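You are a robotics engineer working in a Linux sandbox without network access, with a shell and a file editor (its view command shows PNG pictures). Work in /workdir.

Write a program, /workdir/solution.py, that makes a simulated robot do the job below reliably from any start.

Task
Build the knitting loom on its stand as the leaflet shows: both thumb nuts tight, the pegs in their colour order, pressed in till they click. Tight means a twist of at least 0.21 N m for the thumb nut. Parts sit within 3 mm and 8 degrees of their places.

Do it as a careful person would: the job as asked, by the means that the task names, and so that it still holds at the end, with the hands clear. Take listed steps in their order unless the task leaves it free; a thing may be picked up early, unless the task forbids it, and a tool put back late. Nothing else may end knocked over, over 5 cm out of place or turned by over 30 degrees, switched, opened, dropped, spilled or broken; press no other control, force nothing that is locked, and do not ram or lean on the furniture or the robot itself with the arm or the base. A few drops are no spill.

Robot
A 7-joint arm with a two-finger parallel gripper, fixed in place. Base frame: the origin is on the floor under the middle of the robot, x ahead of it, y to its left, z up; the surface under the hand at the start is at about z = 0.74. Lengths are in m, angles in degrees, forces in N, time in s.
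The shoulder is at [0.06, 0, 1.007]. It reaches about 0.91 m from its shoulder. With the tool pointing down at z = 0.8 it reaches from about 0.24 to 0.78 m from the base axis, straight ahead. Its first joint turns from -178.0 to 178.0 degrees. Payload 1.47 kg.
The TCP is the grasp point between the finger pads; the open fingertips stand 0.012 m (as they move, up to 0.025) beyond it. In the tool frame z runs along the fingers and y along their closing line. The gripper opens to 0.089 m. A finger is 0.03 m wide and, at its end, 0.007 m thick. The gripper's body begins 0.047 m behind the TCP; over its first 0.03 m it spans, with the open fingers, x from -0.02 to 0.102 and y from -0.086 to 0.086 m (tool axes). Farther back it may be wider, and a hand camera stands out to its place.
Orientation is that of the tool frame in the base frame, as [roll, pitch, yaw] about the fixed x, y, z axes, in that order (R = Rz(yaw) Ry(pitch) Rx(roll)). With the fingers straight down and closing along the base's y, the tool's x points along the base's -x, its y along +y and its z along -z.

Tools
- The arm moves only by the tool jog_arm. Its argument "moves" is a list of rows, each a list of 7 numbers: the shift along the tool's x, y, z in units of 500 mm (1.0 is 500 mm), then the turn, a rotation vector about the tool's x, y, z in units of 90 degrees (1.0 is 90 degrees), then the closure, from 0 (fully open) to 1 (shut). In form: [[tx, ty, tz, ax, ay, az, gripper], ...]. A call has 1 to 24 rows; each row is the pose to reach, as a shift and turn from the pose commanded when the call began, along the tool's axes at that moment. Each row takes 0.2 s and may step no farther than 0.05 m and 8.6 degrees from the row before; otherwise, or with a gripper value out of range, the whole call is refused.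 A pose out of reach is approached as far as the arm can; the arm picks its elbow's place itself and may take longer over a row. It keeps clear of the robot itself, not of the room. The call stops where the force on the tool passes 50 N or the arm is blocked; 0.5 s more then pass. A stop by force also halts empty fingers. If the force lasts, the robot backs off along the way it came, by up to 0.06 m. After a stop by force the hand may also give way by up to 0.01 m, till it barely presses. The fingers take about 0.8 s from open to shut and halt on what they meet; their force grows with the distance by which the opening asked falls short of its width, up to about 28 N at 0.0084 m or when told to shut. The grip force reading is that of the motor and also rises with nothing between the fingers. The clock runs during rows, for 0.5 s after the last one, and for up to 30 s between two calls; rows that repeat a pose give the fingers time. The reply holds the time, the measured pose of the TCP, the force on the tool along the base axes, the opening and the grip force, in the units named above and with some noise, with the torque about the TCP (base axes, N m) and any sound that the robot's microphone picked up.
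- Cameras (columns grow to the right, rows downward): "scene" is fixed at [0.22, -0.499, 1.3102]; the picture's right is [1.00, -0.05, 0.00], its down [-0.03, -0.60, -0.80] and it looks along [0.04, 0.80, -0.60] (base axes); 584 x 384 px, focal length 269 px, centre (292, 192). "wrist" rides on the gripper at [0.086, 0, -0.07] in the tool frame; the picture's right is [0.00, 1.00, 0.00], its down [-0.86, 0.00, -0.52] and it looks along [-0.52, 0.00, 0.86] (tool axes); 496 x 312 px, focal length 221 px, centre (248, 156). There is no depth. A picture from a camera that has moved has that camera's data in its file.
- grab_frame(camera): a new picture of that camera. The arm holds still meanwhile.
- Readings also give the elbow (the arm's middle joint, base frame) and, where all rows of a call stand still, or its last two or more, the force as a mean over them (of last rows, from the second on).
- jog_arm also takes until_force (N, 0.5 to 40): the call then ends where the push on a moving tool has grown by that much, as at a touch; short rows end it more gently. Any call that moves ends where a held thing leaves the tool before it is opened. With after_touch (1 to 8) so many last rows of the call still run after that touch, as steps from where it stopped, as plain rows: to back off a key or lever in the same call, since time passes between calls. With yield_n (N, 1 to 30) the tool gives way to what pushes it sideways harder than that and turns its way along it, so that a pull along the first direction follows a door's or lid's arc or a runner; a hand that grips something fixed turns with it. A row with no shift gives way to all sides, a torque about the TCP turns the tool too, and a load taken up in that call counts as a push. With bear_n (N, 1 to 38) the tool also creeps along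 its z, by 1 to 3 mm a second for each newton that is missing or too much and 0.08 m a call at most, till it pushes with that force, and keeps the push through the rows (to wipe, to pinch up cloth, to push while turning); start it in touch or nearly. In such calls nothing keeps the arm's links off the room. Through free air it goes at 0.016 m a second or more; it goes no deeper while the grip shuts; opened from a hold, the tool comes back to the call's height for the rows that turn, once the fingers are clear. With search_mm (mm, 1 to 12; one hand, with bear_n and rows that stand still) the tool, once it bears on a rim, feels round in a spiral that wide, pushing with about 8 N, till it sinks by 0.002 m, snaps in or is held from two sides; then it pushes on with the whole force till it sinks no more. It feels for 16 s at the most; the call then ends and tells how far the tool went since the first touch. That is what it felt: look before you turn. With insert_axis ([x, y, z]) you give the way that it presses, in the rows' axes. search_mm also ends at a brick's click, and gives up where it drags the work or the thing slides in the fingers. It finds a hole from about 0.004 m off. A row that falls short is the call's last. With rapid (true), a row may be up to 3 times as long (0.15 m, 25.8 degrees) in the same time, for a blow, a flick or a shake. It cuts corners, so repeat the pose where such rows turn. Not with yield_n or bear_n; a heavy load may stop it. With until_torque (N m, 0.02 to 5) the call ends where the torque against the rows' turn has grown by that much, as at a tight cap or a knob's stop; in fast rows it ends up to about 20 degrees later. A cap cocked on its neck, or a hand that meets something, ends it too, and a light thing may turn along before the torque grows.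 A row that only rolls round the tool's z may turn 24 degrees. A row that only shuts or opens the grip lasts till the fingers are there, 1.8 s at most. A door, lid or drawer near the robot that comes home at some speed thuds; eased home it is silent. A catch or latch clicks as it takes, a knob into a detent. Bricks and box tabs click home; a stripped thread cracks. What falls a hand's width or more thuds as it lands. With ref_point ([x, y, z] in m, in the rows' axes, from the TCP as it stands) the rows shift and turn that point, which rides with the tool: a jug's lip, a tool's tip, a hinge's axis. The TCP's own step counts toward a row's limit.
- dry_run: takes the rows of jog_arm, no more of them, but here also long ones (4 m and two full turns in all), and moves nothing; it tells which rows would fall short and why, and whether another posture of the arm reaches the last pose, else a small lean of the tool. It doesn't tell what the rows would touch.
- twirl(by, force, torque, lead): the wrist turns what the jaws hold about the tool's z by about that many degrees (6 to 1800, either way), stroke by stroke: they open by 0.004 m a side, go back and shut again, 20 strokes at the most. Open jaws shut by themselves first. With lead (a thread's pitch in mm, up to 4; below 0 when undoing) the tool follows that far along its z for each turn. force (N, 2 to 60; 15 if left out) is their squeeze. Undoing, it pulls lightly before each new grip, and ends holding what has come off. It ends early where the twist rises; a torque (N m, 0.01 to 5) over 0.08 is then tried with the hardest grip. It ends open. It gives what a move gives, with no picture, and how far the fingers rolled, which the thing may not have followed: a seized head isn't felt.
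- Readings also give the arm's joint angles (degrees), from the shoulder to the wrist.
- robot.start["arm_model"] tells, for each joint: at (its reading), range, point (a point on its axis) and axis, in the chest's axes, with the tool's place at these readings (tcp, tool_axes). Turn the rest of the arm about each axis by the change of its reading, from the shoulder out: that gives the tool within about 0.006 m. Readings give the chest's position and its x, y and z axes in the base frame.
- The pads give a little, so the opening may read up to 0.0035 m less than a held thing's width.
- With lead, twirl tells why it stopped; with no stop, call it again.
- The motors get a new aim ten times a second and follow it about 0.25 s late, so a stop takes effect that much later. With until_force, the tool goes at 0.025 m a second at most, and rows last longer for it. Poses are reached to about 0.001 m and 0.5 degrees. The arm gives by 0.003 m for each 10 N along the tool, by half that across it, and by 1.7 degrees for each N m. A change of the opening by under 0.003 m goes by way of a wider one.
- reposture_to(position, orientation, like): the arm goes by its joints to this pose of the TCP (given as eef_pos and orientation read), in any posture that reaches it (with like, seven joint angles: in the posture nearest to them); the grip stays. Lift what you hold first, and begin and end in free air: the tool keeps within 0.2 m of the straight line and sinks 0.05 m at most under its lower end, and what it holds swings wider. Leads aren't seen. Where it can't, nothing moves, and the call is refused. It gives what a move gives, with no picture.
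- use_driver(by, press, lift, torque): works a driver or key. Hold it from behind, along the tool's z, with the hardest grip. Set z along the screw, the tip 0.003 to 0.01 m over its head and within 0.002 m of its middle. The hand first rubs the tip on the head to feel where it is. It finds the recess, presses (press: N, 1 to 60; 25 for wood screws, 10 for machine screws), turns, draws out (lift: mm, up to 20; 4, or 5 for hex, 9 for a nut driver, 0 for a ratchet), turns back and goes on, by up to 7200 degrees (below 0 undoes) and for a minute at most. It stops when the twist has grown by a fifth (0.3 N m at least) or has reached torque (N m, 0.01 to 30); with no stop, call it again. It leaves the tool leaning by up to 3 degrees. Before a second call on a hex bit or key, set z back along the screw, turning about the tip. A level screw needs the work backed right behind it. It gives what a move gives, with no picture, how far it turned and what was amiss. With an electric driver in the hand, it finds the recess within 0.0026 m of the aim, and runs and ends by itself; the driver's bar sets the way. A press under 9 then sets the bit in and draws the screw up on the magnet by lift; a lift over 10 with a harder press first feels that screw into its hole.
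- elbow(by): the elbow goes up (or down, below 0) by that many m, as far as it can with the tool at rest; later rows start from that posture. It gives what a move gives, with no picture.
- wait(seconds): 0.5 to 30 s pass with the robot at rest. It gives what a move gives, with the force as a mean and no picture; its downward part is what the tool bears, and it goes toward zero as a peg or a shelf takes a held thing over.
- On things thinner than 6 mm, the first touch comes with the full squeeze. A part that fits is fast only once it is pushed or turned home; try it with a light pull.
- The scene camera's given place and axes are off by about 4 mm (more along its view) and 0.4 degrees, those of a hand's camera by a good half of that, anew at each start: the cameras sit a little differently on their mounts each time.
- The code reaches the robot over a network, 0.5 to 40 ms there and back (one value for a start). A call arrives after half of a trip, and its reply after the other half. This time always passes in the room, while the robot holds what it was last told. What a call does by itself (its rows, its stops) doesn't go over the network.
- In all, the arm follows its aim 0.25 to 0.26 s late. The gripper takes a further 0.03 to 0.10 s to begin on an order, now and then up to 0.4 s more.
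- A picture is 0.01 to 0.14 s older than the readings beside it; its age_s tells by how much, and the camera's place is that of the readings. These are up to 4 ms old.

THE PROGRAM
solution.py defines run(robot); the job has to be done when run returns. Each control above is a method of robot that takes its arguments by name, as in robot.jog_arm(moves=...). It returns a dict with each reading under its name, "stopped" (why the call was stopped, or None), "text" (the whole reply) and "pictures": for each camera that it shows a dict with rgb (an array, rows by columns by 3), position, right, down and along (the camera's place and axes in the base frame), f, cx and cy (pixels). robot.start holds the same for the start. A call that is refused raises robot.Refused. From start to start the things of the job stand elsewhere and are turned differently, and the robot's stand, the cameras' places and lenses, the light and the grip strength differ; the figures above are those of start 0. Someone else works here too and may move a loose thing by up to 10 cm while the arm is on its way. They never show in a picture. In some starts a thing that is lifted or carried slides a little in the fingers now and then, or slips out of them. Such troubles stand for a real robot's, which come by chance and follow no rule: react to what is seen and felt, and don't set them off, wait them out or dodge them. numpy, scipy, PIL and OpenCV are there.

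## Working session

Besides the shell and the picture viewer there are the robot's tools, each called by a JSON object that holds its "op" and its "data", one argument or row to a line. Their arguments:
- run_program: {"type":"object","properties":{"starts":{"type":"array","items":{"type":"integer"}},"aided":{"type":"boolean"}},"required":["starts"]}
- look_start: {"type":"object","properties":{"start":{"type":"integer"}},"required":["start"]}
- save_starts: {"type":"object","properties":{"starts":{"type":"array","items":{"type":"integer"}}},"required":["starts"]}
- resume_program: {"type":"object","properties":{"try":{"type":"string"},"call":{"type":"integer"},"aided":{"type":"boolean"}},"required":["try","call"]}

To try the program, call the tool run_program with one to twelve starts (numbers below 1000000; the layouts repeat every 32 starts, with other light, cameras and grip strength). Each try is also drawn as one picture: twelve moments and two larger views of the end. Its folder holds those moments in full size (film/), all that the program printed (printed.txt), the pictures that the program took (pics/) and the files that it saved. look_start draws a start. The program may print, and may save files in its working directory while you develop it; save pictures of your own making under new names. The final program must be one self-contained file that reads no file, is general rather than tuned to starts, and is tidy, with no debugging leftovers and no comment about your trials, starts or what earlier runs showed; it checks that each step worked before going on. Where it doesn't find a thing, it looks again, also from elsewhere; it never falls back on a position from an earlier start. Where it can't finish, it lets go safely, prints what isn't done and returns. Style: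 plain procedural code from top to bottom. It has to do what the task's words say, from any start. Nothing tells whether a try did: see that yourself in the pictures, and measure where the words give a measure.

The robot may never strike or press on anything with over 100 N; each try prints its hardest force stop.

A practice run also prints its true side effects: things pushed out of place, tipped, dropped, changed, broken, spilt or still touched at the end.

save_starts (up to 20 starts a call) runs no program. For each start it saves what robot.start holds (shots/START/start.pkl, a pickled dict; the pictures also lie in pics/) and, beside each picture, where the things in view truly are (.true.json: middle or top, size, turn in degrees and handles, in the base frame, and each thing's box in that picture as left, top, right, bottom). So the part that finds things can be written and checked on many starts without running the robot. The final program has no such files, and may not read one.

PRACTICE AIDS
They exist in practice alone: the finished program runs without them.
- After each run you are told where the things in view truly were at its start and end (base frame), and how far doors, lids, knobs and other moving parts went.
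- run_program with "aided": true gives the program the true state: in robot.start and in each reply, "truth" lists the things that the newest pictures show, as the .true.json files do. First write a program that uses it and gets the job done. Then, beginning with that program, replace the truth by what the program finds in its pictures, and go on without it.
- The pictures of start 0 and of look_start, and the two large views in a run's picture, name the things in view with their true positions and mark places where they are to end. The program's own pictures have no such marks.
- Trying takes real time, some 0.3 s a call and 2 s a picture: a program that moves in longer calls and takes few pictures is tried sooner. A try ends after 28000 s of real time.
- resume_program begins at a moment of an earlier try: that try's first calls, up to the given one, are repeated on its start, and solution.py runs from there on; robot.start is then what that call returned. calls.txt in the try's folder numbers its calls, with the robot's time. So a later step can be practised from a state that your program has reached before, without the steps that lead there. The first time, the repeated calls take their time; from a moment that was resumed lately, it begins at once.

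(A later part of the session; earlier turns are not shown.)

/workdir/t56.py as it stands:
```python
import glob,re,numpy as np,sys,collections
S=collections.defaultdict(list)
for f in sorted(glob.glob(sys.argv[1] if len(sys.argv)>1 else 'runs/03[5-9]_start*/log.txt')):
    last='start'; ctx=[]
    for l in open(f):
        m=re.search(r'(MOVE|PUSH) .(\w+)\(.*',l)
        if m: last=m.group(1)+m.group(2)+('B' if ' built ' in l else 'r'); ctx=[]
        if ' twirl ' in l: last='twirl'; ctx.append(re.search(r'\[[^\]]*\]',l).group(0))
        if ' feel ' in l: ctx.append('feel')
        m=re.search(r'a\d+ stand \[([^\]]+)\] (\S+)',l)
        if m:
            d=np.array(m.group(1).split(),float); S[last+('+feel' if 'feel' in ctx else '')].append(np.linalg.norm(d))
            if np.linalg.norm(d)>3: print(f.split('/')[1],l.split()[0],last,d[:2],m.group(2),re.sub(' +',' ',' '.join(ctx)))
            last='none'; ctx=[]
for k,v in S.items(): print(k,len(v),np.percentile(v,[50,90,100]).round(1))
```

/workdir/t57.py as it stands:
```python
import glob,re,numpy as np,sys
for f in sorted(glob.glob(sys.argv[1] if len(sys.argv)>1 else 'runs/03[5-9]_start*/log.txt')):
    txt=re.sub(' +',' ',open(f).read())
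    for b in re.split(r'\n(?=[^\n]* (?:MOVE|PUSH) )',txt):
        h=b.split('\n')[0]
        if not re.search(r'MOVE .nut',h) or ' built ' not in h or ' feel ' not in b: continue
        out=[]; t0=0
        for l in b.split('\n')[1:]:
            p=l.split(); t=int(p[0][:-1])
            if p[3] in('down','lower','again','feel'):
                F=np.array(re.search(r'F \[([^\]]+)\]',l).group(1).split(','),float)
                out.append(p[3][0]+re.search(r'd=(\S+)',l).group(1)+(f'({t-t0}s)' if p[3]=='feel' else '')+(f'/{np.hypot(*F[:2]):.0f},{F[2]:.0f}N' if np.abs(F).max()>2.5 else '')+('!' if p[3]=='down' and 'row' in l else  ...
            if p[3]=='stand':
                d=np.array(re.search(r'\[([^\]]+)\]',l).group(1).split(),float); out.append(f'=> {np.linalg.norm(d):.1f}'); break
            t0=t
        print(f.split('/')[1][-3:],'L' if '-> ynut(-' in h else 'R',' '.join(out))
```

```bash
cd /workdir && ls && ls runs | tail -20 && python3 t56.py 'runs/042_start*/log.txt' | head -40; python3 t57.py 'runs/042_start*/log.txt' | head -60
```

```text
build.sh
casts.pkl
dev.py
dir.txt
e1.py
e2.py
e3.py
e4.py
e5.py
e6.py
fake.py
final.py
geo.py
k_arm.py
k_find0.py
k_see.py
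k_t.py
lay
lg.sh
lg2.sh
lib0.py
mk.py
mkstate.py
mont.py
o1.txt
o2.txt
old
pics
prof
runs
shots
solution.py
src
start0
sub.py
t1.py
t10.py
t11.py
t12.py
t13.py
t14.py
t15.py
t16.py
t17.py
t18.py
t19.py
t2.py
t20.py
t21.py
t22.py
t23.py
t24.py
t25.py
t26.py
t27.py
t28.py
t29.py
t3.py
t30.py
t31.py
t32.py
t33.py
t34.py
t35.py
t36.py
t37.py
t38.py
t39.py
t4.py
t40.py
t41.py
t42.py
t43.py
t44.py
t45.py
t46.py
t47.py
t48.py
t49.py
t5.py
t50.py
t51.py
t52.py
t53.py
t54.py
t55.py
t56.py
t57.py
t58.py
t59.py
t6.py
t7.py
t8.py
t9.py
tab.py
tab2.py
tmp
v
041_start2017
041_start2018
041_start2019
041_start2020
041_start2021
041_start2022
041_start2023
042_start2012
042_start2015
042_start2018
042_start2048
042_start2049
042_start2052
042_start2057
042_start2060
042_start2065
042_start2067
042_start2072
042_start2079
x17_start46
042_start2018 490s MOVEnutB [ 4.15 -6.83] -1.51 feel
042_start2052 246s MOVEringB [-3.76 -2.41] -0.15 feel
PUSHpegr 2 [0.4 0.5 0.6]
MOVEsleeveB 19 [0.3 0.8 1. ]
MOVEringB+feel 2 [2.5 4.1 4.5]
MOVEnutB 20 [0.3 0.6 0.7]
twirl 24 [0.6 1.1 1.3]
MOVEpegB 17 [0.2 0.5 0.9]
MOVEpegr 10 [0.3 0.6 0.9]
MOVEsleeveB+feel 5 [0.3 0.6 0.6]
MOVEringB 12 [0.2 0.2 0.3]
MOVEnutr 7 [0.4 0.7 0.7]
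MOVEnutB+feel 6 [0.4 5.  8. ]
none 7 [0.1 0.3 0.3]
none+feel 1 [0.1 0.1 0.1]
MOVEpegB+feel 1 [0.5 0.5 0.5]
018 R d-1.6! a0.0 a0.4 a0.8 f10.0(12s)/5,3N l1.2 => 8.0
049 L d0.3! a0.5 a0.2 a1.1 f10.9(7s)/5,2N l0.2 => 2.0
052 R d0.3! a0.2 a0.6 a6.8 f7.1(0s) l0.5 => 0.1
057 R d0.3! a6.0 f6.4(0s) l2.3 => 0.1
067 L d1.1! a7.2 f8.3(0s) l0.1 => 0.3
079 R d0.4! a4.9 f5.3(0s) l0.3 => 0.4
```

```bash
cd /workdir && grep -n "" runs/042_start2018/log.txt | awk -F: '{print}' | grep -n -i -E "nut|feel" | cut -c1-220 | head -60; wc -l src/*
```

```text
53:53:234s c169 a35 MOVE ynut(0.022,-0.177,0.007 t0 az142) lean 0 w 28 open 38 -> ynut(-0.103,0.050,0.102 t0 az-52) built 89 real 321
54:54:239s c173 a36 confirm ynut(0.022,-0.177,0.007 t0 az142) [-0.6  -0.03  0.  ] 0.00 0.92 1.01
74:74:444s c216 a42 MOVE ynut(-0.110,-0.176,0.007 t0 az100) lean 0 w 28 open 38 -> ynut(0.107,0.051,0.102 t0 az-40) built 94 real 585
75:75:449s c220 a43 confirm ynut(-0.110,-0.176,0.007 t0 az100) [-0.   -0.09  0.  ] 0.00 0.91 1.02
85:85:481s c237 a44   feel [  1.5  -9.8 -13. ] d=10.0 F [4.4, 2.7, 3.4] M [0.09, -0.01, 0.01] w 25.8 the tool went since the first touch: [0.0021, -0.0091, -0.001]
131:131:755s c321 a55   feel [-0.   2.2 -8.4] d=5.2 F [0.3, 0.1, 0.7] M [-0.03, -0.02, 0.02] w 13.4 the tool went since the first touch: [0.0001, 0.0018, -0.0056] stopped in row 3: it sank and bears again, or is held fro
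279:279:1214s c632 a93 inspect ynut(0.115,0.046,0.102 t0 az-27) 0.81 3.83
282:282:1214s c632 a93 inspect ynut(-0.095,0.052,0.102 t0 az-27) 0.82 2.83
   137 src/a_head.py
   135 src/b_room.py
   227 src/c_arm.py
   129 src/d_cam.py
    96 src/e_cal.py
   424 src/f_find.py
   193 src/g_look.py
   389 src/h_plan.py
   354 src/i_do.py
   158 src/j_run.py
    43 src/z_dev.py
  2285 total
```

```bash
cd /workdir && cat src/h_*.py
```

```text
# ---------------------------------------------------------------- planning

def pad_point(lean, bite):
    """Where a leaning part's axis passes, from the middle of the fingertips, if a pad's corner goes bite beyond it."""
    side, ahead = -np.sign(lean) * np.cos(np.radians(lean)).round(6), abs(np.sin(np.radians(lean)))
    inset = bite / (abs(side) + ahead)
    return np.array([np.sign(side) * (PAD_HALF - inset), 0, -inset])


@functools.lru_cache
def holds(kind, fine=False):
    """Ways to hold a part: its pose in the tool's axes, the grip's width, and a cost."""
    if kind == "ring":
        poses = [(turn([0, 1, 0], 180) @ turn(UP, 90 * side - around), side, around)
                 for around in (90, 75, 105, 60, 120) for side in (-1, 1)]
        return [{"p": np.array([0, -0.055 * side, reach_of_tips(0.031) + 0.002]), "R": R, "width": 0.031,
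                 "span": 0.036, "lean": 0, "cost": abs(around - 90)} for R, side, around in poses]
    along = np.arange(0, LENGTH[kind], 0.0005)
    radii = np.interp(along, *np.vstack(PROFILE[kind]).T)
    span = 2 * radii.max()
    found = [{"p": (reach_of_tips(span) + height) * UP, "R": turn([0, 1, 0], 180), "width": span, "span": span,
              "lean": 0, "cost": 8 * k} for k, height in enumerate(TIPS_AT[kind])]
    heights = np.arange(0.012, LENGTH[kind] - 0.003, 0.002) if fine else GRIP_AT[kind]
    grips = [(lean, pad_point(lean, bite), height) for lean in LEANS for bite in (0.009, 0.0045) for height in heights]
    if kind == "nut":
        grips += [(lean, np.array([x, 0, -0.0035]), 0.0095) for lean in [0, *LEANS] for x in (0, -0.008, 0.008)]
        grips += [(lean, np.array([x, 0, -0.0035]), 0.007) for lean in LEANS if abs(lean) > 90 for x in (-0.011, 0.011)]
    if kind == "peg":
        grips += [(lean, -depth * UP, PEG_HEAD) for lean in (10, -10, 20, -20) for depth in (0.005, 0.02)]
    for lean, point, height in grips:
        R = turn([0, 1, 0], 180 + lean)
        x, _, z = (point + np.outer(along - height, R[:, 2])).T
        inside = np.minimum(PAD_HALF - np.abs(x), -z)
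        surely, maybe = (radii[inside > margin].max(initial=0) for margin in (0.0015, -0.0015))
        if surely > 0.37 * span and maybe - surely < 0.0002:
            contact = 0.0005 * np.sum((inside > 0) & (radii > surely - 0.0002))
            cost = 15 + 0.2 * min(abs(lean), 180 - abs(lean)) + 1500 * max(0.015 - contact, 0)
            found.append({"p": point + reach_of_tips(2 * surely) * UP - height * R[:, 2], "R": R, "width": 2 * surely,
                          "span": span, "lean": lean, "cost": cost})
    for lean, side in itertools.product((45, 60, 90, 120, 135), (-1, 1)):  # by both ends, as the part lies
        R = turn([0, 1, 0], 90 + lean) @ axes_along([0, side, 0.05 * (kind == "peg")])
        point = pad_point(lean, 0.3 * span) + reach_of_tips(LENGTH[kind]) * UP
        found.append({"p": point - LENGTH[kind] / 2 * R[:, 2], "R": R, "width": LENGTH[kind], "span": LENGTH[kind],
                      "lean": 90, "cost": 70})
    return found


def symmetries(part):
    """The sets of axes that leave a part as it is."""
    if part["kind"] == "ring":
        return part["R"] @ turn(UP, [0, 180])
    axes = ROOM["stand"]["R"] if part["R"][2, 2] > 0.99999 else axes_along(part["R"][:, 2])
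    axes = axes @ turn(UP, np.arange(0, 360, 15))
    return np.vstack([axes, axes @ turn([1, 0, 0], 180)]) if part["kind"] == "sleeve" else axes


def failed_at(p, R):
    """Which of some tool poses are much like one that has failed."""
    alike = np.zeros(len(p), bool)
    for place, axes in ROOM.get("failed", []):
        alike |= (np.linalg.norm(p - place, axis=1) < 0.004) & ((R * axes).sum((1, 2)) > 2.96)
    return alike


def in_reach(p, R):
    return np.linalg.norm(p - 0.25 * R[:, :, 2] - ARM["points"][0], axis=1) < WRIST_REACH


def wrist_free(q, bodies):
    """In which of some postures the camera, the wrist and the forearm have room."""
    return arm_clearance(q, hand(0.0)[-8:], bodies) > 0.008


def stances(part, options, bodies, gap, slide=False):
    """For each hold, the best pose for the hand to take or leave a part in, with a free way in.

    That way comes from above, or it slides in along the fingers, as under the ring."""
    turns, rise = symmetries(part), 0.09 if slide else part.get("rise", 0.06)
    which = np.repeat(np.arange(len(options)), len(turns))
    R = np.vstack([turns @ hold["R"].T for hold in options])
    centres = np.array([middle(dict(hold, kind=part["kind"])) for hold in options])
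    p = middle(part) - np.einsum("nij,nj->ni", R, centres[which])
    way = unit(UP - R[:, :, 1] * R[:, 2:, 1])
    spans, widths = np.array([[hold["span"], hold["width"]] for hold in options]).round(3)[which].T
    steep = (R[:, 2, 2] < (-0.12 if slide else -0.3)) & (np.abs(R[:, 2, 1]) < 0.55)
    room = np.where(steep & in_reach(p, R) & ~failed_at(p, R), 0.008, 0.0)
    if slide:
        way = unit(0.15 * way - R[:, :, 2])
        for lift in (0.015, 0.03, 0.05, 0.07):
            drawn_out = sweep_of(part_balls(part) * [1, 1, 1, 0.8], part["p"] + lift * way, part["R"])
            room[clearance(drawn_out, bodies) < 0] = 0
    for openings, lifts in ((spans + gap, (0, 0.01, 0.025, *[0.05] * slide, rise)), (widths, (0, 0.015))):
        for opening, lift in itertools.product(np.unique(openings), lifts):
            k = np.flatnonzero((openings == opening) & (room > 0.15 * gap))
            if len(k):
                shapes = spread(hand(round(opening, 3)), p[k] + lift * way[k], R[k])
                room[k] = np.minimum(room[k], clearance(shapes, bodies, 0.008))
    k = np.flatnonzero(room > 0.15 * gap)
    best = [{"cost": np.inf}] * len(options)
    if len(k) == 0:
        return best
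    low, fine = posture(p[k], R[k])
    high, also = solve(p[k] + rise * way[k], R[k], low, 6)
    fine &= also & (np.abs(high - low).max(1) < 45) & wrist_free(low, bodies) & wrist_free(high, bodies)
    costs = (0.3 * np.maximum(awkwardness(low), awkwardness(high)) + 4000 * (0.008 - room[k])
             + 1.2 * angle(way[k], UP) + 0.03 * np.abs(high - NOW["q"]).max(1))
    for i, j in zip(np.flatnonzero(fine), k[fine]):
        if costs[i] < best[which[j]]["cost"]:
            best[which[j]] = {"cost": costs[i], "p": p[j], "R": R[j], "way": rise * way[j], "q": high[i],
                              "hold": options[which[j]], "opening": spans[j] + gap}
    return best


def leaving(place, options, bodies):
    """The stances for leaving a part at a place.

    Where the loom is cramped, the fingers open less, and let go of a peg when it is half way in."""
    found = stances(place, options, bodies, LEAVE_GAP)
    wanting = [k for k, stance in enumerate(found) if "hold" not in stance]
    if wanting and place["built"]:
        short = PIN_DEPTH / 2 * (place["kind"] == "peg")
        place = dict(place, p=place["p"] + short * UP, rise=place["rise"] - short)
        for k, stance in zip(wanting, stances(place, [options[k] for k in wanting], bodies, NARROW_GAP)):
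            found[k] = dict(stance, cost=stance["cost"] + 60, cramped=True)
    return found


def loom_places(kind, colour):
    """Where the parts of a kind and colour belong. "entry" is how far over its seat a part meets the rod or hole."""
    stand, sleeve = ROOM["stand"], LENGTH["sleeve"]
    if kind == "peg":
        ring = ([part for part in PARTS if part["kind"] == "ring" and part["built"]] or loom_places("ring", "wood"))[0]
        entry, points = PIN_DEPTH, placed(ring, PEG_HOLES[np.array(ROOM["plan"]) == colour] - PIN_DEPTH * UP)
    else:
        height = {"sleeve": 0, "ring": sleeve, "nut": sleeve + RING_HEIGHT}[kind]
        offsets = [0] if kind == "ring" else [-ROD_OFFSET, ROD_OFFSET]
        entry, points = ROD_LENGTH - height, placed(stand, [[offset, 0, height] for offset in offsets])
    return [{"kind": kind, "colour": colour, "built": True, "p": p, "R": stand["R"], "entry": entry,
             "rise": 0.055 if kind == "peg" else entry + 0.015, "number": k} for k, p in enumerate(points)]


def vacant(kind, colour):
    return [place for place in loom_places(kind, colour) if not any(
        part["built"] and part["kind"] == kind and np.linalg.norm(part["p"] - place["p"]) < 0.012 for part in PARTS)]


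def loose(kind=None, colour=None):
    return [part for part in PARTS
            if not part["built"] and kind in (None, part["kind"]) and colour in (None, part["colour"])]


def room_around(points, bodies):
    return clearance(balls(points, 0)[:, None], bodies, 0.08)


def rack_places(part):
    """The handiest free holes in the racks, where a peg can be stood up."""
    points = placed(ROOM["board"], RACK_HOLES)
    room = room_around(points, [body for other in PARTS for body in part_solids(other)])
    worth = room - 0.3 * np.abs(np.linalg.norm(points - ARM["points"][0], axis=1) - 0.55)
    return [dict(part, p=points[k] - PIN_DEPTH * UP, R=np.eye(3), entry=PIN_DEPTH)
            for k in np.argsort(-worth) if room[k] > 0.012][:5] * (part["kind"] == "peg")


def rest_places(part, steady=True):
    """Poses, standing and lying, for a part on the two roomiest level spots. A peg isn't steady on its pin."""
    size = 0.125 if part["kind"] == "ring" else 0.035
    points = placed(ROOM["board"], grid(np.arange(-0.42, 0.43, 0.02), np.arange(-0.11, 0.14, 0.02), [0]))
    points[:, 2] = floor_under(points)
    rims = (points[:, None] + min(size, 0.06) * turn(UP, np.arange(0, 360, 45))[:, 0]).reshape(-1, 3)
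    level = np.abs(floor_under(rims) - rims[:, 2]).reshape(-1, 8).max(1) < 0.001
    bodies = [body for body in obstacles(NOW["held"] and part)
              if body["p"][2] + body["half"][2] > ROOM["board"]["p"][2] + 0.015]
    room = clearance(balls(points + 0.01 * UP, size)[:, None], bodies, 0.06)
    worth = room - 0.2 * np.abs(np.linalg.norm(points - ARM["points"][0], axis=1) - 0.55) - 0.4 * near_edge(points)
    worth[~level | (room < 0)] = -np.inf
    places = []
    for slant in (0, 45):
        spot, out = points[worth.argmax()], outward(points[worth.argmax()])
        if worth.max() == -np.inf:
            break
        worth[np.linalg.norm(points - spot, axis=1) < 0.07] = -np.inf
        if part["kind"] == "ring":
            places.append(dict(part, p=spot))
            continue
        centre = spot + np.vstack(PROFILE[part["kind"]])[:, 1].max() * UP
        places += standing(part, spot) * (part["kind"] != "peg" or not steady)
        places += [dict(part, p=centre - axis * LENGTH[part["kind"]] / 2, R=axes_along(axis))
                   for axis in turn(UP, slant + np.arange(0, 360, 90)) @ out]
    return [dict(place, entry=0) for place in places]


def lies_flat(part):
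    rim = part["p"] + 0.014 * turn(UP, np.arange(0, 360, 45))[:, 0]
    return part["R"][2, 2] > 0.999 and np.abs(floor_under(rim) - part["p"][2]).max() < 0.002


def place_costs(places, options):
    """What it costs to leave or take a part at each of the places with each of the holds."""
    costs = np.zeros((len(places), len(options)))
    for k, place in enumerate(places):
        costs[k] = [stance["cost"] for stance in leaving(place, options, obstacles())]
        if place["built"]:
            costs[k] += [LEAN_COST[place["kind"]] if hold["lean"] else 0 for hold in options]
        elif place["R"][2, 2] < 0.5:
            costs[k] += 30
    return costs


def barred(sources, places):
    """Endless costs for the moves that aren't made: a nut goes onto its rod only from lying flat."""
    askew = [source["kind"] == "nut" and not lies_flat(source) for source in sources]
    return np.where(np.outer(askew, [place["built"] for place in places]), np.inf, 0.0)


def can_take(part, bodies, gap, fine=False):
    return min(stance["cost"] for stance in stances(part, holds(part["kind"], fine), bodies, gap)) < np.inf


def plan(parts, goals):
    """The first move of the cheapest chain that brings one of the parts to a goal, by way of rests if need be."""
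    kind, best = parts[0]["kind"], None
    for tier, gap in enumerate((WIDE_GAP, WIDE_GAP, NARROW_GAP, NARROW_GAP)):
        options, slide = [hold for hold in holds(kind) if hold["lean"] == 0 or tier > 0], tier == 3
        if gap == NARROW_GAP:
            usable = sum((stances(part, holds(kind, True), obstacles(part), gap, slide) for part in parts), [])
            options += [stance["hold"] for stance in sorted(usable, key=lambda s: s["cost"])[:30] if "hold" in stance]
        takes = [stances(part, options, obstacles(part), gap, slide) for part in parts]
        extra = np.array([hold["cost"] for hold in options]) + MOVE_COST
        first = np.array([[stance["cost"] for stance in row] for row in takes]) + extra + 4000 * (WIDE_GAP - gap)
        if first.min() == np.inf or not goals:
            continue
        places, costs = [], np.zeros((0, len(options)))
        for stage, more in enumerate((goals, rack_places(parts[0]), rest_places(parts[0]))[:3 if tier else 1]):
            places, costs = places + more, np.vstack([costs, place_costs(more, options)])
            ahead = np.r_[np.zeros(len(goals)), np.full(len(places) - len(goals), np.inf)]
            between = (costs[:, None] + extra + costs).min(2) + barred(places, places)
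            for _ in range(3):
                ahead = np.minimum(ahead, (between + ahead).min(1))
            totals = first[:, None] + costs + (ahead + barred(parts, places))[..., None]
            i, j, k = np.unravel_index(totals.argmin(), totals.shape)
            if totals.min() < (best["cost"] if best else np.inf):
                best = {"cost": totals.min(), "part": parts[i], "take": takes[i][k], "goal": places[j]}
            if best and best["cost"] < GOOD_ENOUGH * (1, 1.6, 3)[stage]:
                return best
    return best


def sweep_of(shape, points, R):
    return spread(shape, points, np.tile(R, (len(points), 1, 1)))


@functools.lru_cache
def push_styles():
    """Groups of ways to push along x, the best first: the fingers' opening, the tool's axes and their costs.

    Fingers that stand a little apart guide a round end between them; shut ones get into more corners."""
    tilts = np.vstack([[0, 0], grid([8, 15, 22, 30, 38, 45, 60, 75], np.arange(0, 360, 45))])
    axes = np.vstack([turn(turn(UP, toward)[:, 1], tilt) @ turn([0, 1, 0], 180) @ turn(UP, np.arange(0, 360, 45))
                      for tilt, toward in tilts])
    tilt, facing = angle(axes[:, :, 2], -UP), np.degrees(np.arccos(np.abs(axes[:, 0]).max(1).clip(0, 1)))
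    costs = 0.4 * tilt + 0.8 * facing
    grooved = (np.abs(axes[:, 1, 1]) > 0.999) & (tilt < 35)
    groups = np.array_split([k for k in np.argsort(costs) if facing[k] < 46], 12)
    return [(PUSH_OPENING, axes[grooved], costs[grooved])] + [(0.0, axes[k], costs[k] + 15) for k in groups]


def first_touch(shapes, way, shape):
    """How far each row of balls can go along a way before it meets a shape."""
    along = shape[:, :3] @ way - shapes[..., :3] @ way[:, None]
    across = sum((shape[:, :3] @ side - shapes[..., :3] @ side[:, None]) ** 2 for side in (UP, np.cross(UP, way)))
    overlap = (shape[:, 3] + shapes[..., 3:]) ** 2 - across
    return np.where(overlap > 0, along - np.sqrt(np.abs(overlap)), 1.0).min((1, 2))


def push_path(part, spot, way, length, bodies):
    """The best way for the fingers to shove a spot of a part that far along a level way, or None."""
    frame, floor = np.stack([way, np.cross(UP, way), UP], 1), floor_under(middle(part)[None])[0]
    offsets = grid([0], np.arange(-0.009, 0.01, 0.0015), (0.0015, 0.0035, 0.0055, 0.0077, 0.010))
    skin = sweep_of(part_balls(part), part["p"][None], part["R"])[0] + [0, 0, 0, 0.0025]
    stops = np.vstack([[[0, 0], [1, 0]], grid([0, 1], [1, 0.5, 0.2]), grid(np.arange(1, 9) / 9, [0])])
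    for opening, axes, costs in push_styles():
        shape = hand(opening)
        tips = shape[:, 2] > reach_of_tips(opening) - 0.0125
        R, offset = np.repeat(frame @ axes, len(offsets), 0), np.tile(offsets, (len(axes), 1))
        p = spot + offset @ frame.T - reach_of_tips(opening) * R[:, :, 2]
        p[:, 2] = floor + offset[:, 2] - (R[:, 2] @ shape[tips, :3].T - shape[tips, 3]).min(1)
        p += np.outer(first_touch(spread(shape[tips], p, R), way, skin), way)
        slack = first_touch(spread(hand(0.0)[tips], p, R), way, skin - [0, 0, 0, 0.006])
        shift, entry = np.outer(length + slack - 0.003, way), -0.07 * R[:, :, 2]
        room = np.where((slack < 0.025) & in_reach(p, R) & ~failed_at(p, R), 0.006, 0)
        for stride, (pushed, lifted) in [*zip((7, 7), stops), *zip(itertools.repeat(1), stops)]:
            k = np.flatnonzero(room >= 0.002)
            shapes = spread(shape[::-stride], (p + pushed * shift + lifted * entry)[k], R[k])
            room[k] = np.minimum(room[k], clearance(shapes, bodies + part_solids(part) * int(pushed == 0), 0.006))
        costs = np.repeat(costs, len(offsets)) + 5000 * (offset[:, 2] - room) + 500 * np.abs(offset[:, 1])
        k = np.where(room < 0.002, np.inf, costs).reshape(len(axes), -1).argmin(1) + len(offsets) * np.arange(len(axes))
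        k = k[room[k] >= 0.002]
        if len(k) == 0:
            continue
        q, fine = posture(p[k] + entry[k], R[k])
        fine &= wrist_free(q, bodies)
        for end in (p[k], p[k] + shift[k]):
            there, reached = solve(end, R[k], q, 10)
            fine &= reached & (np.abs(there - q).max(1) < 60) & wrist_free(there, bodies)
        costs = np.where(fine, costs[k] + 0.3 * awkwardness(q) + 600 * length, np.inf)
        if fine.any():
            best = k[costs.argmin()]
            return {"cost": costs.min(), "part": part, "opening": opening, "p": p[best], "R": R[best],
                    "q": q[costs.argmin()], "way": entry[best], "shift": shift[best],
                    "swept": sweep_of(shape, p[best] + stops @ [shift[best], entry[best]], R[best])}
    return None


def shoved(part, share, shift):
    """Where a part comes to lie if shoved at that share of its length: an end swings round the other one."""
    if share == 0.5:
        return dict(part, p=part["p"] + shift)
    length = LENGTH[part["kind"]]
    axis = unit(part["R"][:, 2] * length * (2 * share - 1) + shift) * np.sign(share - 0.5)
    return dict(part, p=placed(part, [0, 0, share * length]) + shift - share * length * axis, R=axes_along(axis))


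def plan_push(part, bodies, later):
    """The best straight push past the bodies toward where a part can be gripped amid the later ones, or None."""
    yaws = np.r_[bearing(ROOM["board"]["R"][:, 0]) + np.arange(0, 360, 45),
                 bearing(part["R"][:, 2]) + np.arange(0, 360, 90)]
    slim, shoves = part_balls(part) * [1, 1, 1, 0.6], []
    for shares in ([0.5], [0.15, 0.85])[:1 if part["kind"] in ("ring", "nut") else 2]:
        for share, way in itertools.product(shares, turn(UP, yaws)[:, :, 0]):
            spot = part["p"] + 2 * share * (middle(part) - part["p"])
            lengths = np.arange(0, 0.17, 0.01) if share == 0.5 else np.arange(0, 0.04, 0.005)
            poses = [shoved(part, share, length * way) for length in lengths]
            gaps = clearance(spread(slim, *(np.array([pose[key] for pose in poses]) for key in "pR")), bodies)
            free = np.minimum.accumulate(gaps) > min(gaps[0], 0) - 0.001
            free &= within(ROOM["board"], spot + np.outer(lengths, way))[:, 1] > -0.135
            if not free[2] or push_path(part, spot, way, lengths[2], bodies) is None:
                continue
            first = next((k for k in range(1, free.sum()) if can_take(poses[k], later, WIDE_GAP, share != 0.5)), None)
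            if first is None:
                continue
            whole = lengths[min(first + 1, free.sum() - 1)]
            for done in (1, 0.6, 0.3):
                shove, shift = push_path(part, spot, way, done * whole, bodies), done * whole * way
                if shove:
                    after = shoved(part, share, shift)
                    shove["after"] = after #dev
                    ends = done == 1 or push_path(after, spot + shift, way, (1 - done) * whole, bodies)
                    shoves.append(dict(shove, cost=shove["cost"] + 200 * (1 - done) + (0 if ends else 300)))
                    break
        if shoves:
            return min(shoves, key=lambda shove: shove["cost"])
    return None


def plan_aside(part, swept):
    """A move that takes a part to a rest out of the way of some balls, or None."""
    rests = [place for place in rack_places(part) + rest_places(part)
             if clearance(swept, part_solids(place)).min() > 0.012]
    return plan([part], rests)


def plan_freeing(part, later):
    """A push or a move of a neighbour that helps to get at a part, or None."""
    fixed = obstacles(*loose())
    stance = min(stances(part, holds(part["kind"], True), later, NARROW_GAP), key=lambda stance: stance["cost"])
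    if "hold" in stance:
        way_in = stance["p"] + np.outer([0, 0.2, 0.5, 1], stance["way"])
        swept = sweep_of(hand(round(stance["opening"], 3)), way_in, stance["R"])
    else:
        shove = plan_push(part, obstacles(part), later)
        if shove:
            return shove
        shove = plan_push(part, fixed, later)
        if shove is None:
            return None
        shares = np.linspace(0, 1, len(shove["swept"]))
        lane = sweep_of(part_balls(part), part["p"] + np.outer(shares, shove["shift"]), part["R"])
        swept = np.concatenate([shove["swept"], lane], 1)
    others = [other for other in loose() if other is not part]
    for gap, k in sorted((clearance(swept, part_solids(other)).min(), k) for k, other in enumerate(others)):
        bodies = obstacles(others[k])
        action = gap < 0.01 and (plan_aside(others[k], swept) or plan_push(others[k], bodies, bodies)
                                 or plan_push(others[k], bodies, later))
        if action:
            return action
    return None
```

```bash
cd /workdir && sed -n 72,95p runs/042_start2018/log.txt | cut -c1-330; echo; grep -n -B8 -A6 "feel" runs/042_start2049/log.txt | cut -c1-300 | head -60
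```

```text
444s c216 a42 inspect wsleeve(0.107,0.051,0.054 t0 az-40) 0.00 0.00
444s c216 a42 inspect wsleeve(-0.103,0.051,0.054 t0 az-40) 0.06 0.00
444s c216 a42 MOVE ynut(-0.110,-0.176,0.007 t0 az100) lean 0 w 28 open 38 -> ynut(0.107,0.051,0.102 t0 az-40) built 94 real 585
449s c220 a43 confirm ynut(-0.110,-0.176,0.007 t0 az100) [-0.   -0.09  0.  ] 0.00 0.91 1.02
454s c223 a43   at [-0.5  0.2 -0.4]  F [0.1, -0.2, 0.0] M [-0.02, 0.01, 0.0] w 38.0
455s c224 a43   shut [-0.5  0.2 -0.4]  F [-0.6, -0.1, -0.6] M [0.02, -0.01, 0.01] w 25.8
459s c228 a44 held (0.88 0.93 0.98) [1.38 0.29 0.18] 1.27
459s c228 a44 hover stand 0.56 0.98 0.51
463s c232 a44   over [ 0.2  0.4 -0.1]  F [0.1, 0.0, -0.8] M [-0.03, -0.01, 0.0] w 25.8
464s c233 a44   down [-0.   0.2 -1.4] d=-1.6 F [-0.2, 0.1, 0.4] M [0.03, -0.06, -0.02] w 25.8 stopped in row 5: the force on the tool changed by as much as was asked; the commanded pose now lies on the row's line, as far along as the tool got
466s c234 a44   again  d=0.0 F [0.1, -0.1, -0.9] M [-0.01, -0.01, 0.03] w 25.8 stopped in row 4: the force on the tool changed by as much as was asked; the commanded pose now lies on the row's line, as far along as the tool got
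468s c235 a44   again  d=0.4 F [-0.7, 0.5, -0.1] M [-0.02, 0.04, 0.01] w 25.8 stopped in row 7: the force on the tool changed by as much as was asked; the commanded pose now lies on the row's line, as far along as the tool got
469s c236 a44   again  d=0.8 F [-0.4, -0.6, 0.4] M [-0.05, -0.04, -0.04] w 25.8 stopped in row 5: the force on the tool changed by as much as was asked; the commanded pose now lies on the row's line, as far along as the tool got
481s c237 a44   feel [  1.5  -9.8 -13. ] d=10.0 F [4.4, 2.7, 3.4] M [0.09, -0.01, 0.01] w 25.8 the tool went since the first touch: [0.0021, -0.0091, -0.001]
482s c238 a44   lower [ 1.4 -9.8  8.5] d=1.2 F [0.7, 0.8, 0.9] M [0.01, 0.02, 0.0] w 25.8 stopped in row 5: the force on the tool changed by as much as was asked; the commanded pose now lies on the row's line, as far along as the tool got
483s c239 a44   open   F [-0.2, 0.9, -0.7] M [-0.01, 0.01, 0.01] w 36.1
490s c246 a46 stand [ 4.15 -6.83  0.  ] -1.51 0.98 0.72
490s c246 a46 ring 19 [-0.07  0.    0.37] 0.04
494s c250 a47 come over 0 0.86 0.97
558s c252 a47   twirl [-0.5 -0.8 -3.7]  F [1.2, -1.0, -0.2] M [0.01, 0.0, 0.05] w 40.9 fingers rolled: 900.0 strokes: 7
621s c253 a47   twirl [-0.  -0.7 -6.9]  F [0.0, 0.0, 0.0] M [-0.01, -0.04, 0.01] w 41.0 fingers rolled: 900.0 strokes: 7
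658s c254 a47   twirl [-0.6 -1.  -9.3]  F [0.5, 0.6, 0.2] M [0.0, -0.02, 0.02] w 38.8 fingers rolled: 392.0 strokes: 5 stopped: the twist at the wrist rose to the torque asked for
666s c262 a49 stand [ 0.28 -0.11  0.  ] -0.03 0.98 0.79
666s c262 a49 ring 20 [-0.02 -0.1  -0.03] 0.04

52-349s c236 a42 held (0.83 0.87 0.97) [ 1.29  0.14 -2.67] 0.14
53-349s c236 a42 hover stand 0.73 0.98 0.96
54-351s c237 a42   over [0.1 0.2 0. ]  F [-0.3, 0.3, -0.3] M [0.02, 0.01, -0.01] w 18.8
55-354s c238 a42   down [  0.3   0.1 -10.9] d=7.9 F [-0.2, -0.2, 0.0] M [0.0, -0.01, 0.01] w 18.8
56-357s c240 a42   lower [-0.2  0.2 69.4] d=69.4 F [0.9, 0.4, 0.8] M [0.02, -0.06, -0.01] w 18.8 stopped in row 5: the force on the tool changed by as much as was asked; the commanded pose now lies on the row's line, as far along as the tool got
57-358s c241 a42   again  d=0.0 F [0.7, 0.6, 1.1] M [-0.01, -0.01, -0.03] w 18.8 stopped in row 4: the force on the tool changed by as much as was asked; the commanded pose now lies on the row's line, as far along as the tool got
58-359s c242 a42   again  d=0.0 F [-0.1, 0.4, 0.0] M [0.01, 0.0, 0.0] w 18.8 stopped in row 5: the force on the tool changed by as much as was asked; the commanded pose now lies on the row's line, as far along as the tool got
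59-361s c243 a42   again  d=6.3 F [-0.1, 0.8, 0.5] M [0.0, 0.01, 0.03] w 18.8
60:361s c243 a42   feel [ 0.3  0.3 63.1] d=63.1 F [-0.1, 0.8, 0.5] M [0.0, 0.01, 0.03] w 18.8
61-366s c245 a42   lower [-0.1 -0.2  0.5] d=0.5 F [0.7, 0.3, 0.5] M [0.04, 0.0, -0.01] w 18.8 stopped in row 8: the force on the tool changed by as much as was asked; the commanded pose now lies on the row's line, as far along as the tool got
62-368s c246 a42   open   F [0.7, -0.8, -0.5] M [0.01, 0.02, 0.0] w 28.1
63-375s c253 a44 stand [-0.56 -0.27  0.  ] 0.25 0.99 1.61
64-375s c253 a44 inspect wsleeve(-0.104,0.049,0.054 t0 az-71) 0.80 2.07
65-375s c253 a44 inspect wsleeve(0.106,0.049,0.054 t0 az-71) 0.81 2.06
66-375s c253 a44 MOVE wring(-0.296,0.033,0.016 t0 az127) lean 0 w 31 open 46 -> wring(0.001,0.049,0.089 t0 az-71) built 74 real 484
--
104-626s c337 a56   shut [ 0.2  0.2 -0.6]  F [0.5, -0.2, 0.2] M [0.05, -0.04, 0.0] w 25.8
105-630s c342 a57 held (0.87 0.89 1.00) [ 0.37  0.5  -0.24] 2.52
106-630s c342 a57 hover stand 0.39 0.98 0.51
107-632s c344 a57   over [-0.1  0.3 -0.4]  F [0.6, 0.0, -0.6] M [-0.01, -0.01, -0.02] w 25.8
108-634s c345 a57   down [ 0.   0.6 -3.3] d=0.3 F [-0.1, 0.3, 0.6] M [-0.02, -0.01, 0.01] w 25.8 stopped in row 9: the force on the tool changed by as much as was asked; the commanded pose now lies on the row's line, as far along as the tool got
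109-636s c346 a57   again  d=0.5 F [0.2, -0.4, 0.7] M [-0.02, 0.01, -0.05] w 25.8 stopped in row 4: the force on the tool changed by as much as was asked; the commanded pose now lies on the row's line, as far along as the tool got
110-637s c347 a57   again  d=0.2 F [-0.1, -0.4, -0.2] M [0.01, -0.03, -0.03] w 25.8 stopped in row 5: the force on the tool changed by as much as was asked; the commanded pose now lies on the row's line, as far along as the tool got
111-639s c348 a57   again  d=1.1 F [-0.7, 0.2, -1.1] M [-0.01, 0.02, 0.01] w 25.8 stopped in row 5: the force on the tool changed by as much as was asked; the commanded pose now lies on the row's line, as far along as the tool got
112:646s c349 a57   feel [  1.5  -3.  -13.9] d=10.9 F [0.2, -4.7, 2.3] M [0.03, -0.09, -0.02] w 25.8 the tool went since the first touch: [0.0013, -0.0027, -0.0001] stopped in row 3: it sank and bears again, or is held from two sides; the commanded pose is now the measured one
113-648s c350 a57   lower [ 1.7 -2.1  7.5] d=0.2 F [1.7, 1.2, -0.1] M [0.06, 0.03, 0.0] w 25.8 stopped in row 4: the force on the tool changed by as much as was asked; the commanded pose now lies on the row's line, as far along as the tool got
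114-649s c351 a57   open   F [-0.6, 0.0, -0.3] M [0.04, 0.01, -0.04] w 35.9
115-656s c358 a59 stand [ 1.33 -1.47  0.  ] -0.17 0.98 0.79
116-656s c358 a59 ring 17 [ 0.    0.   -0.03] -0.08
117-660s c362 a60 come over 0 0.86 1.00
118-723s c365 a60   twirl [ 1.4  0.3 -2.7]  F [0.5, -0.2, -0.8] M [0.01, 0.0, 0.0] w 41.8 fingers rolled: 900.0 strokes: 7
```

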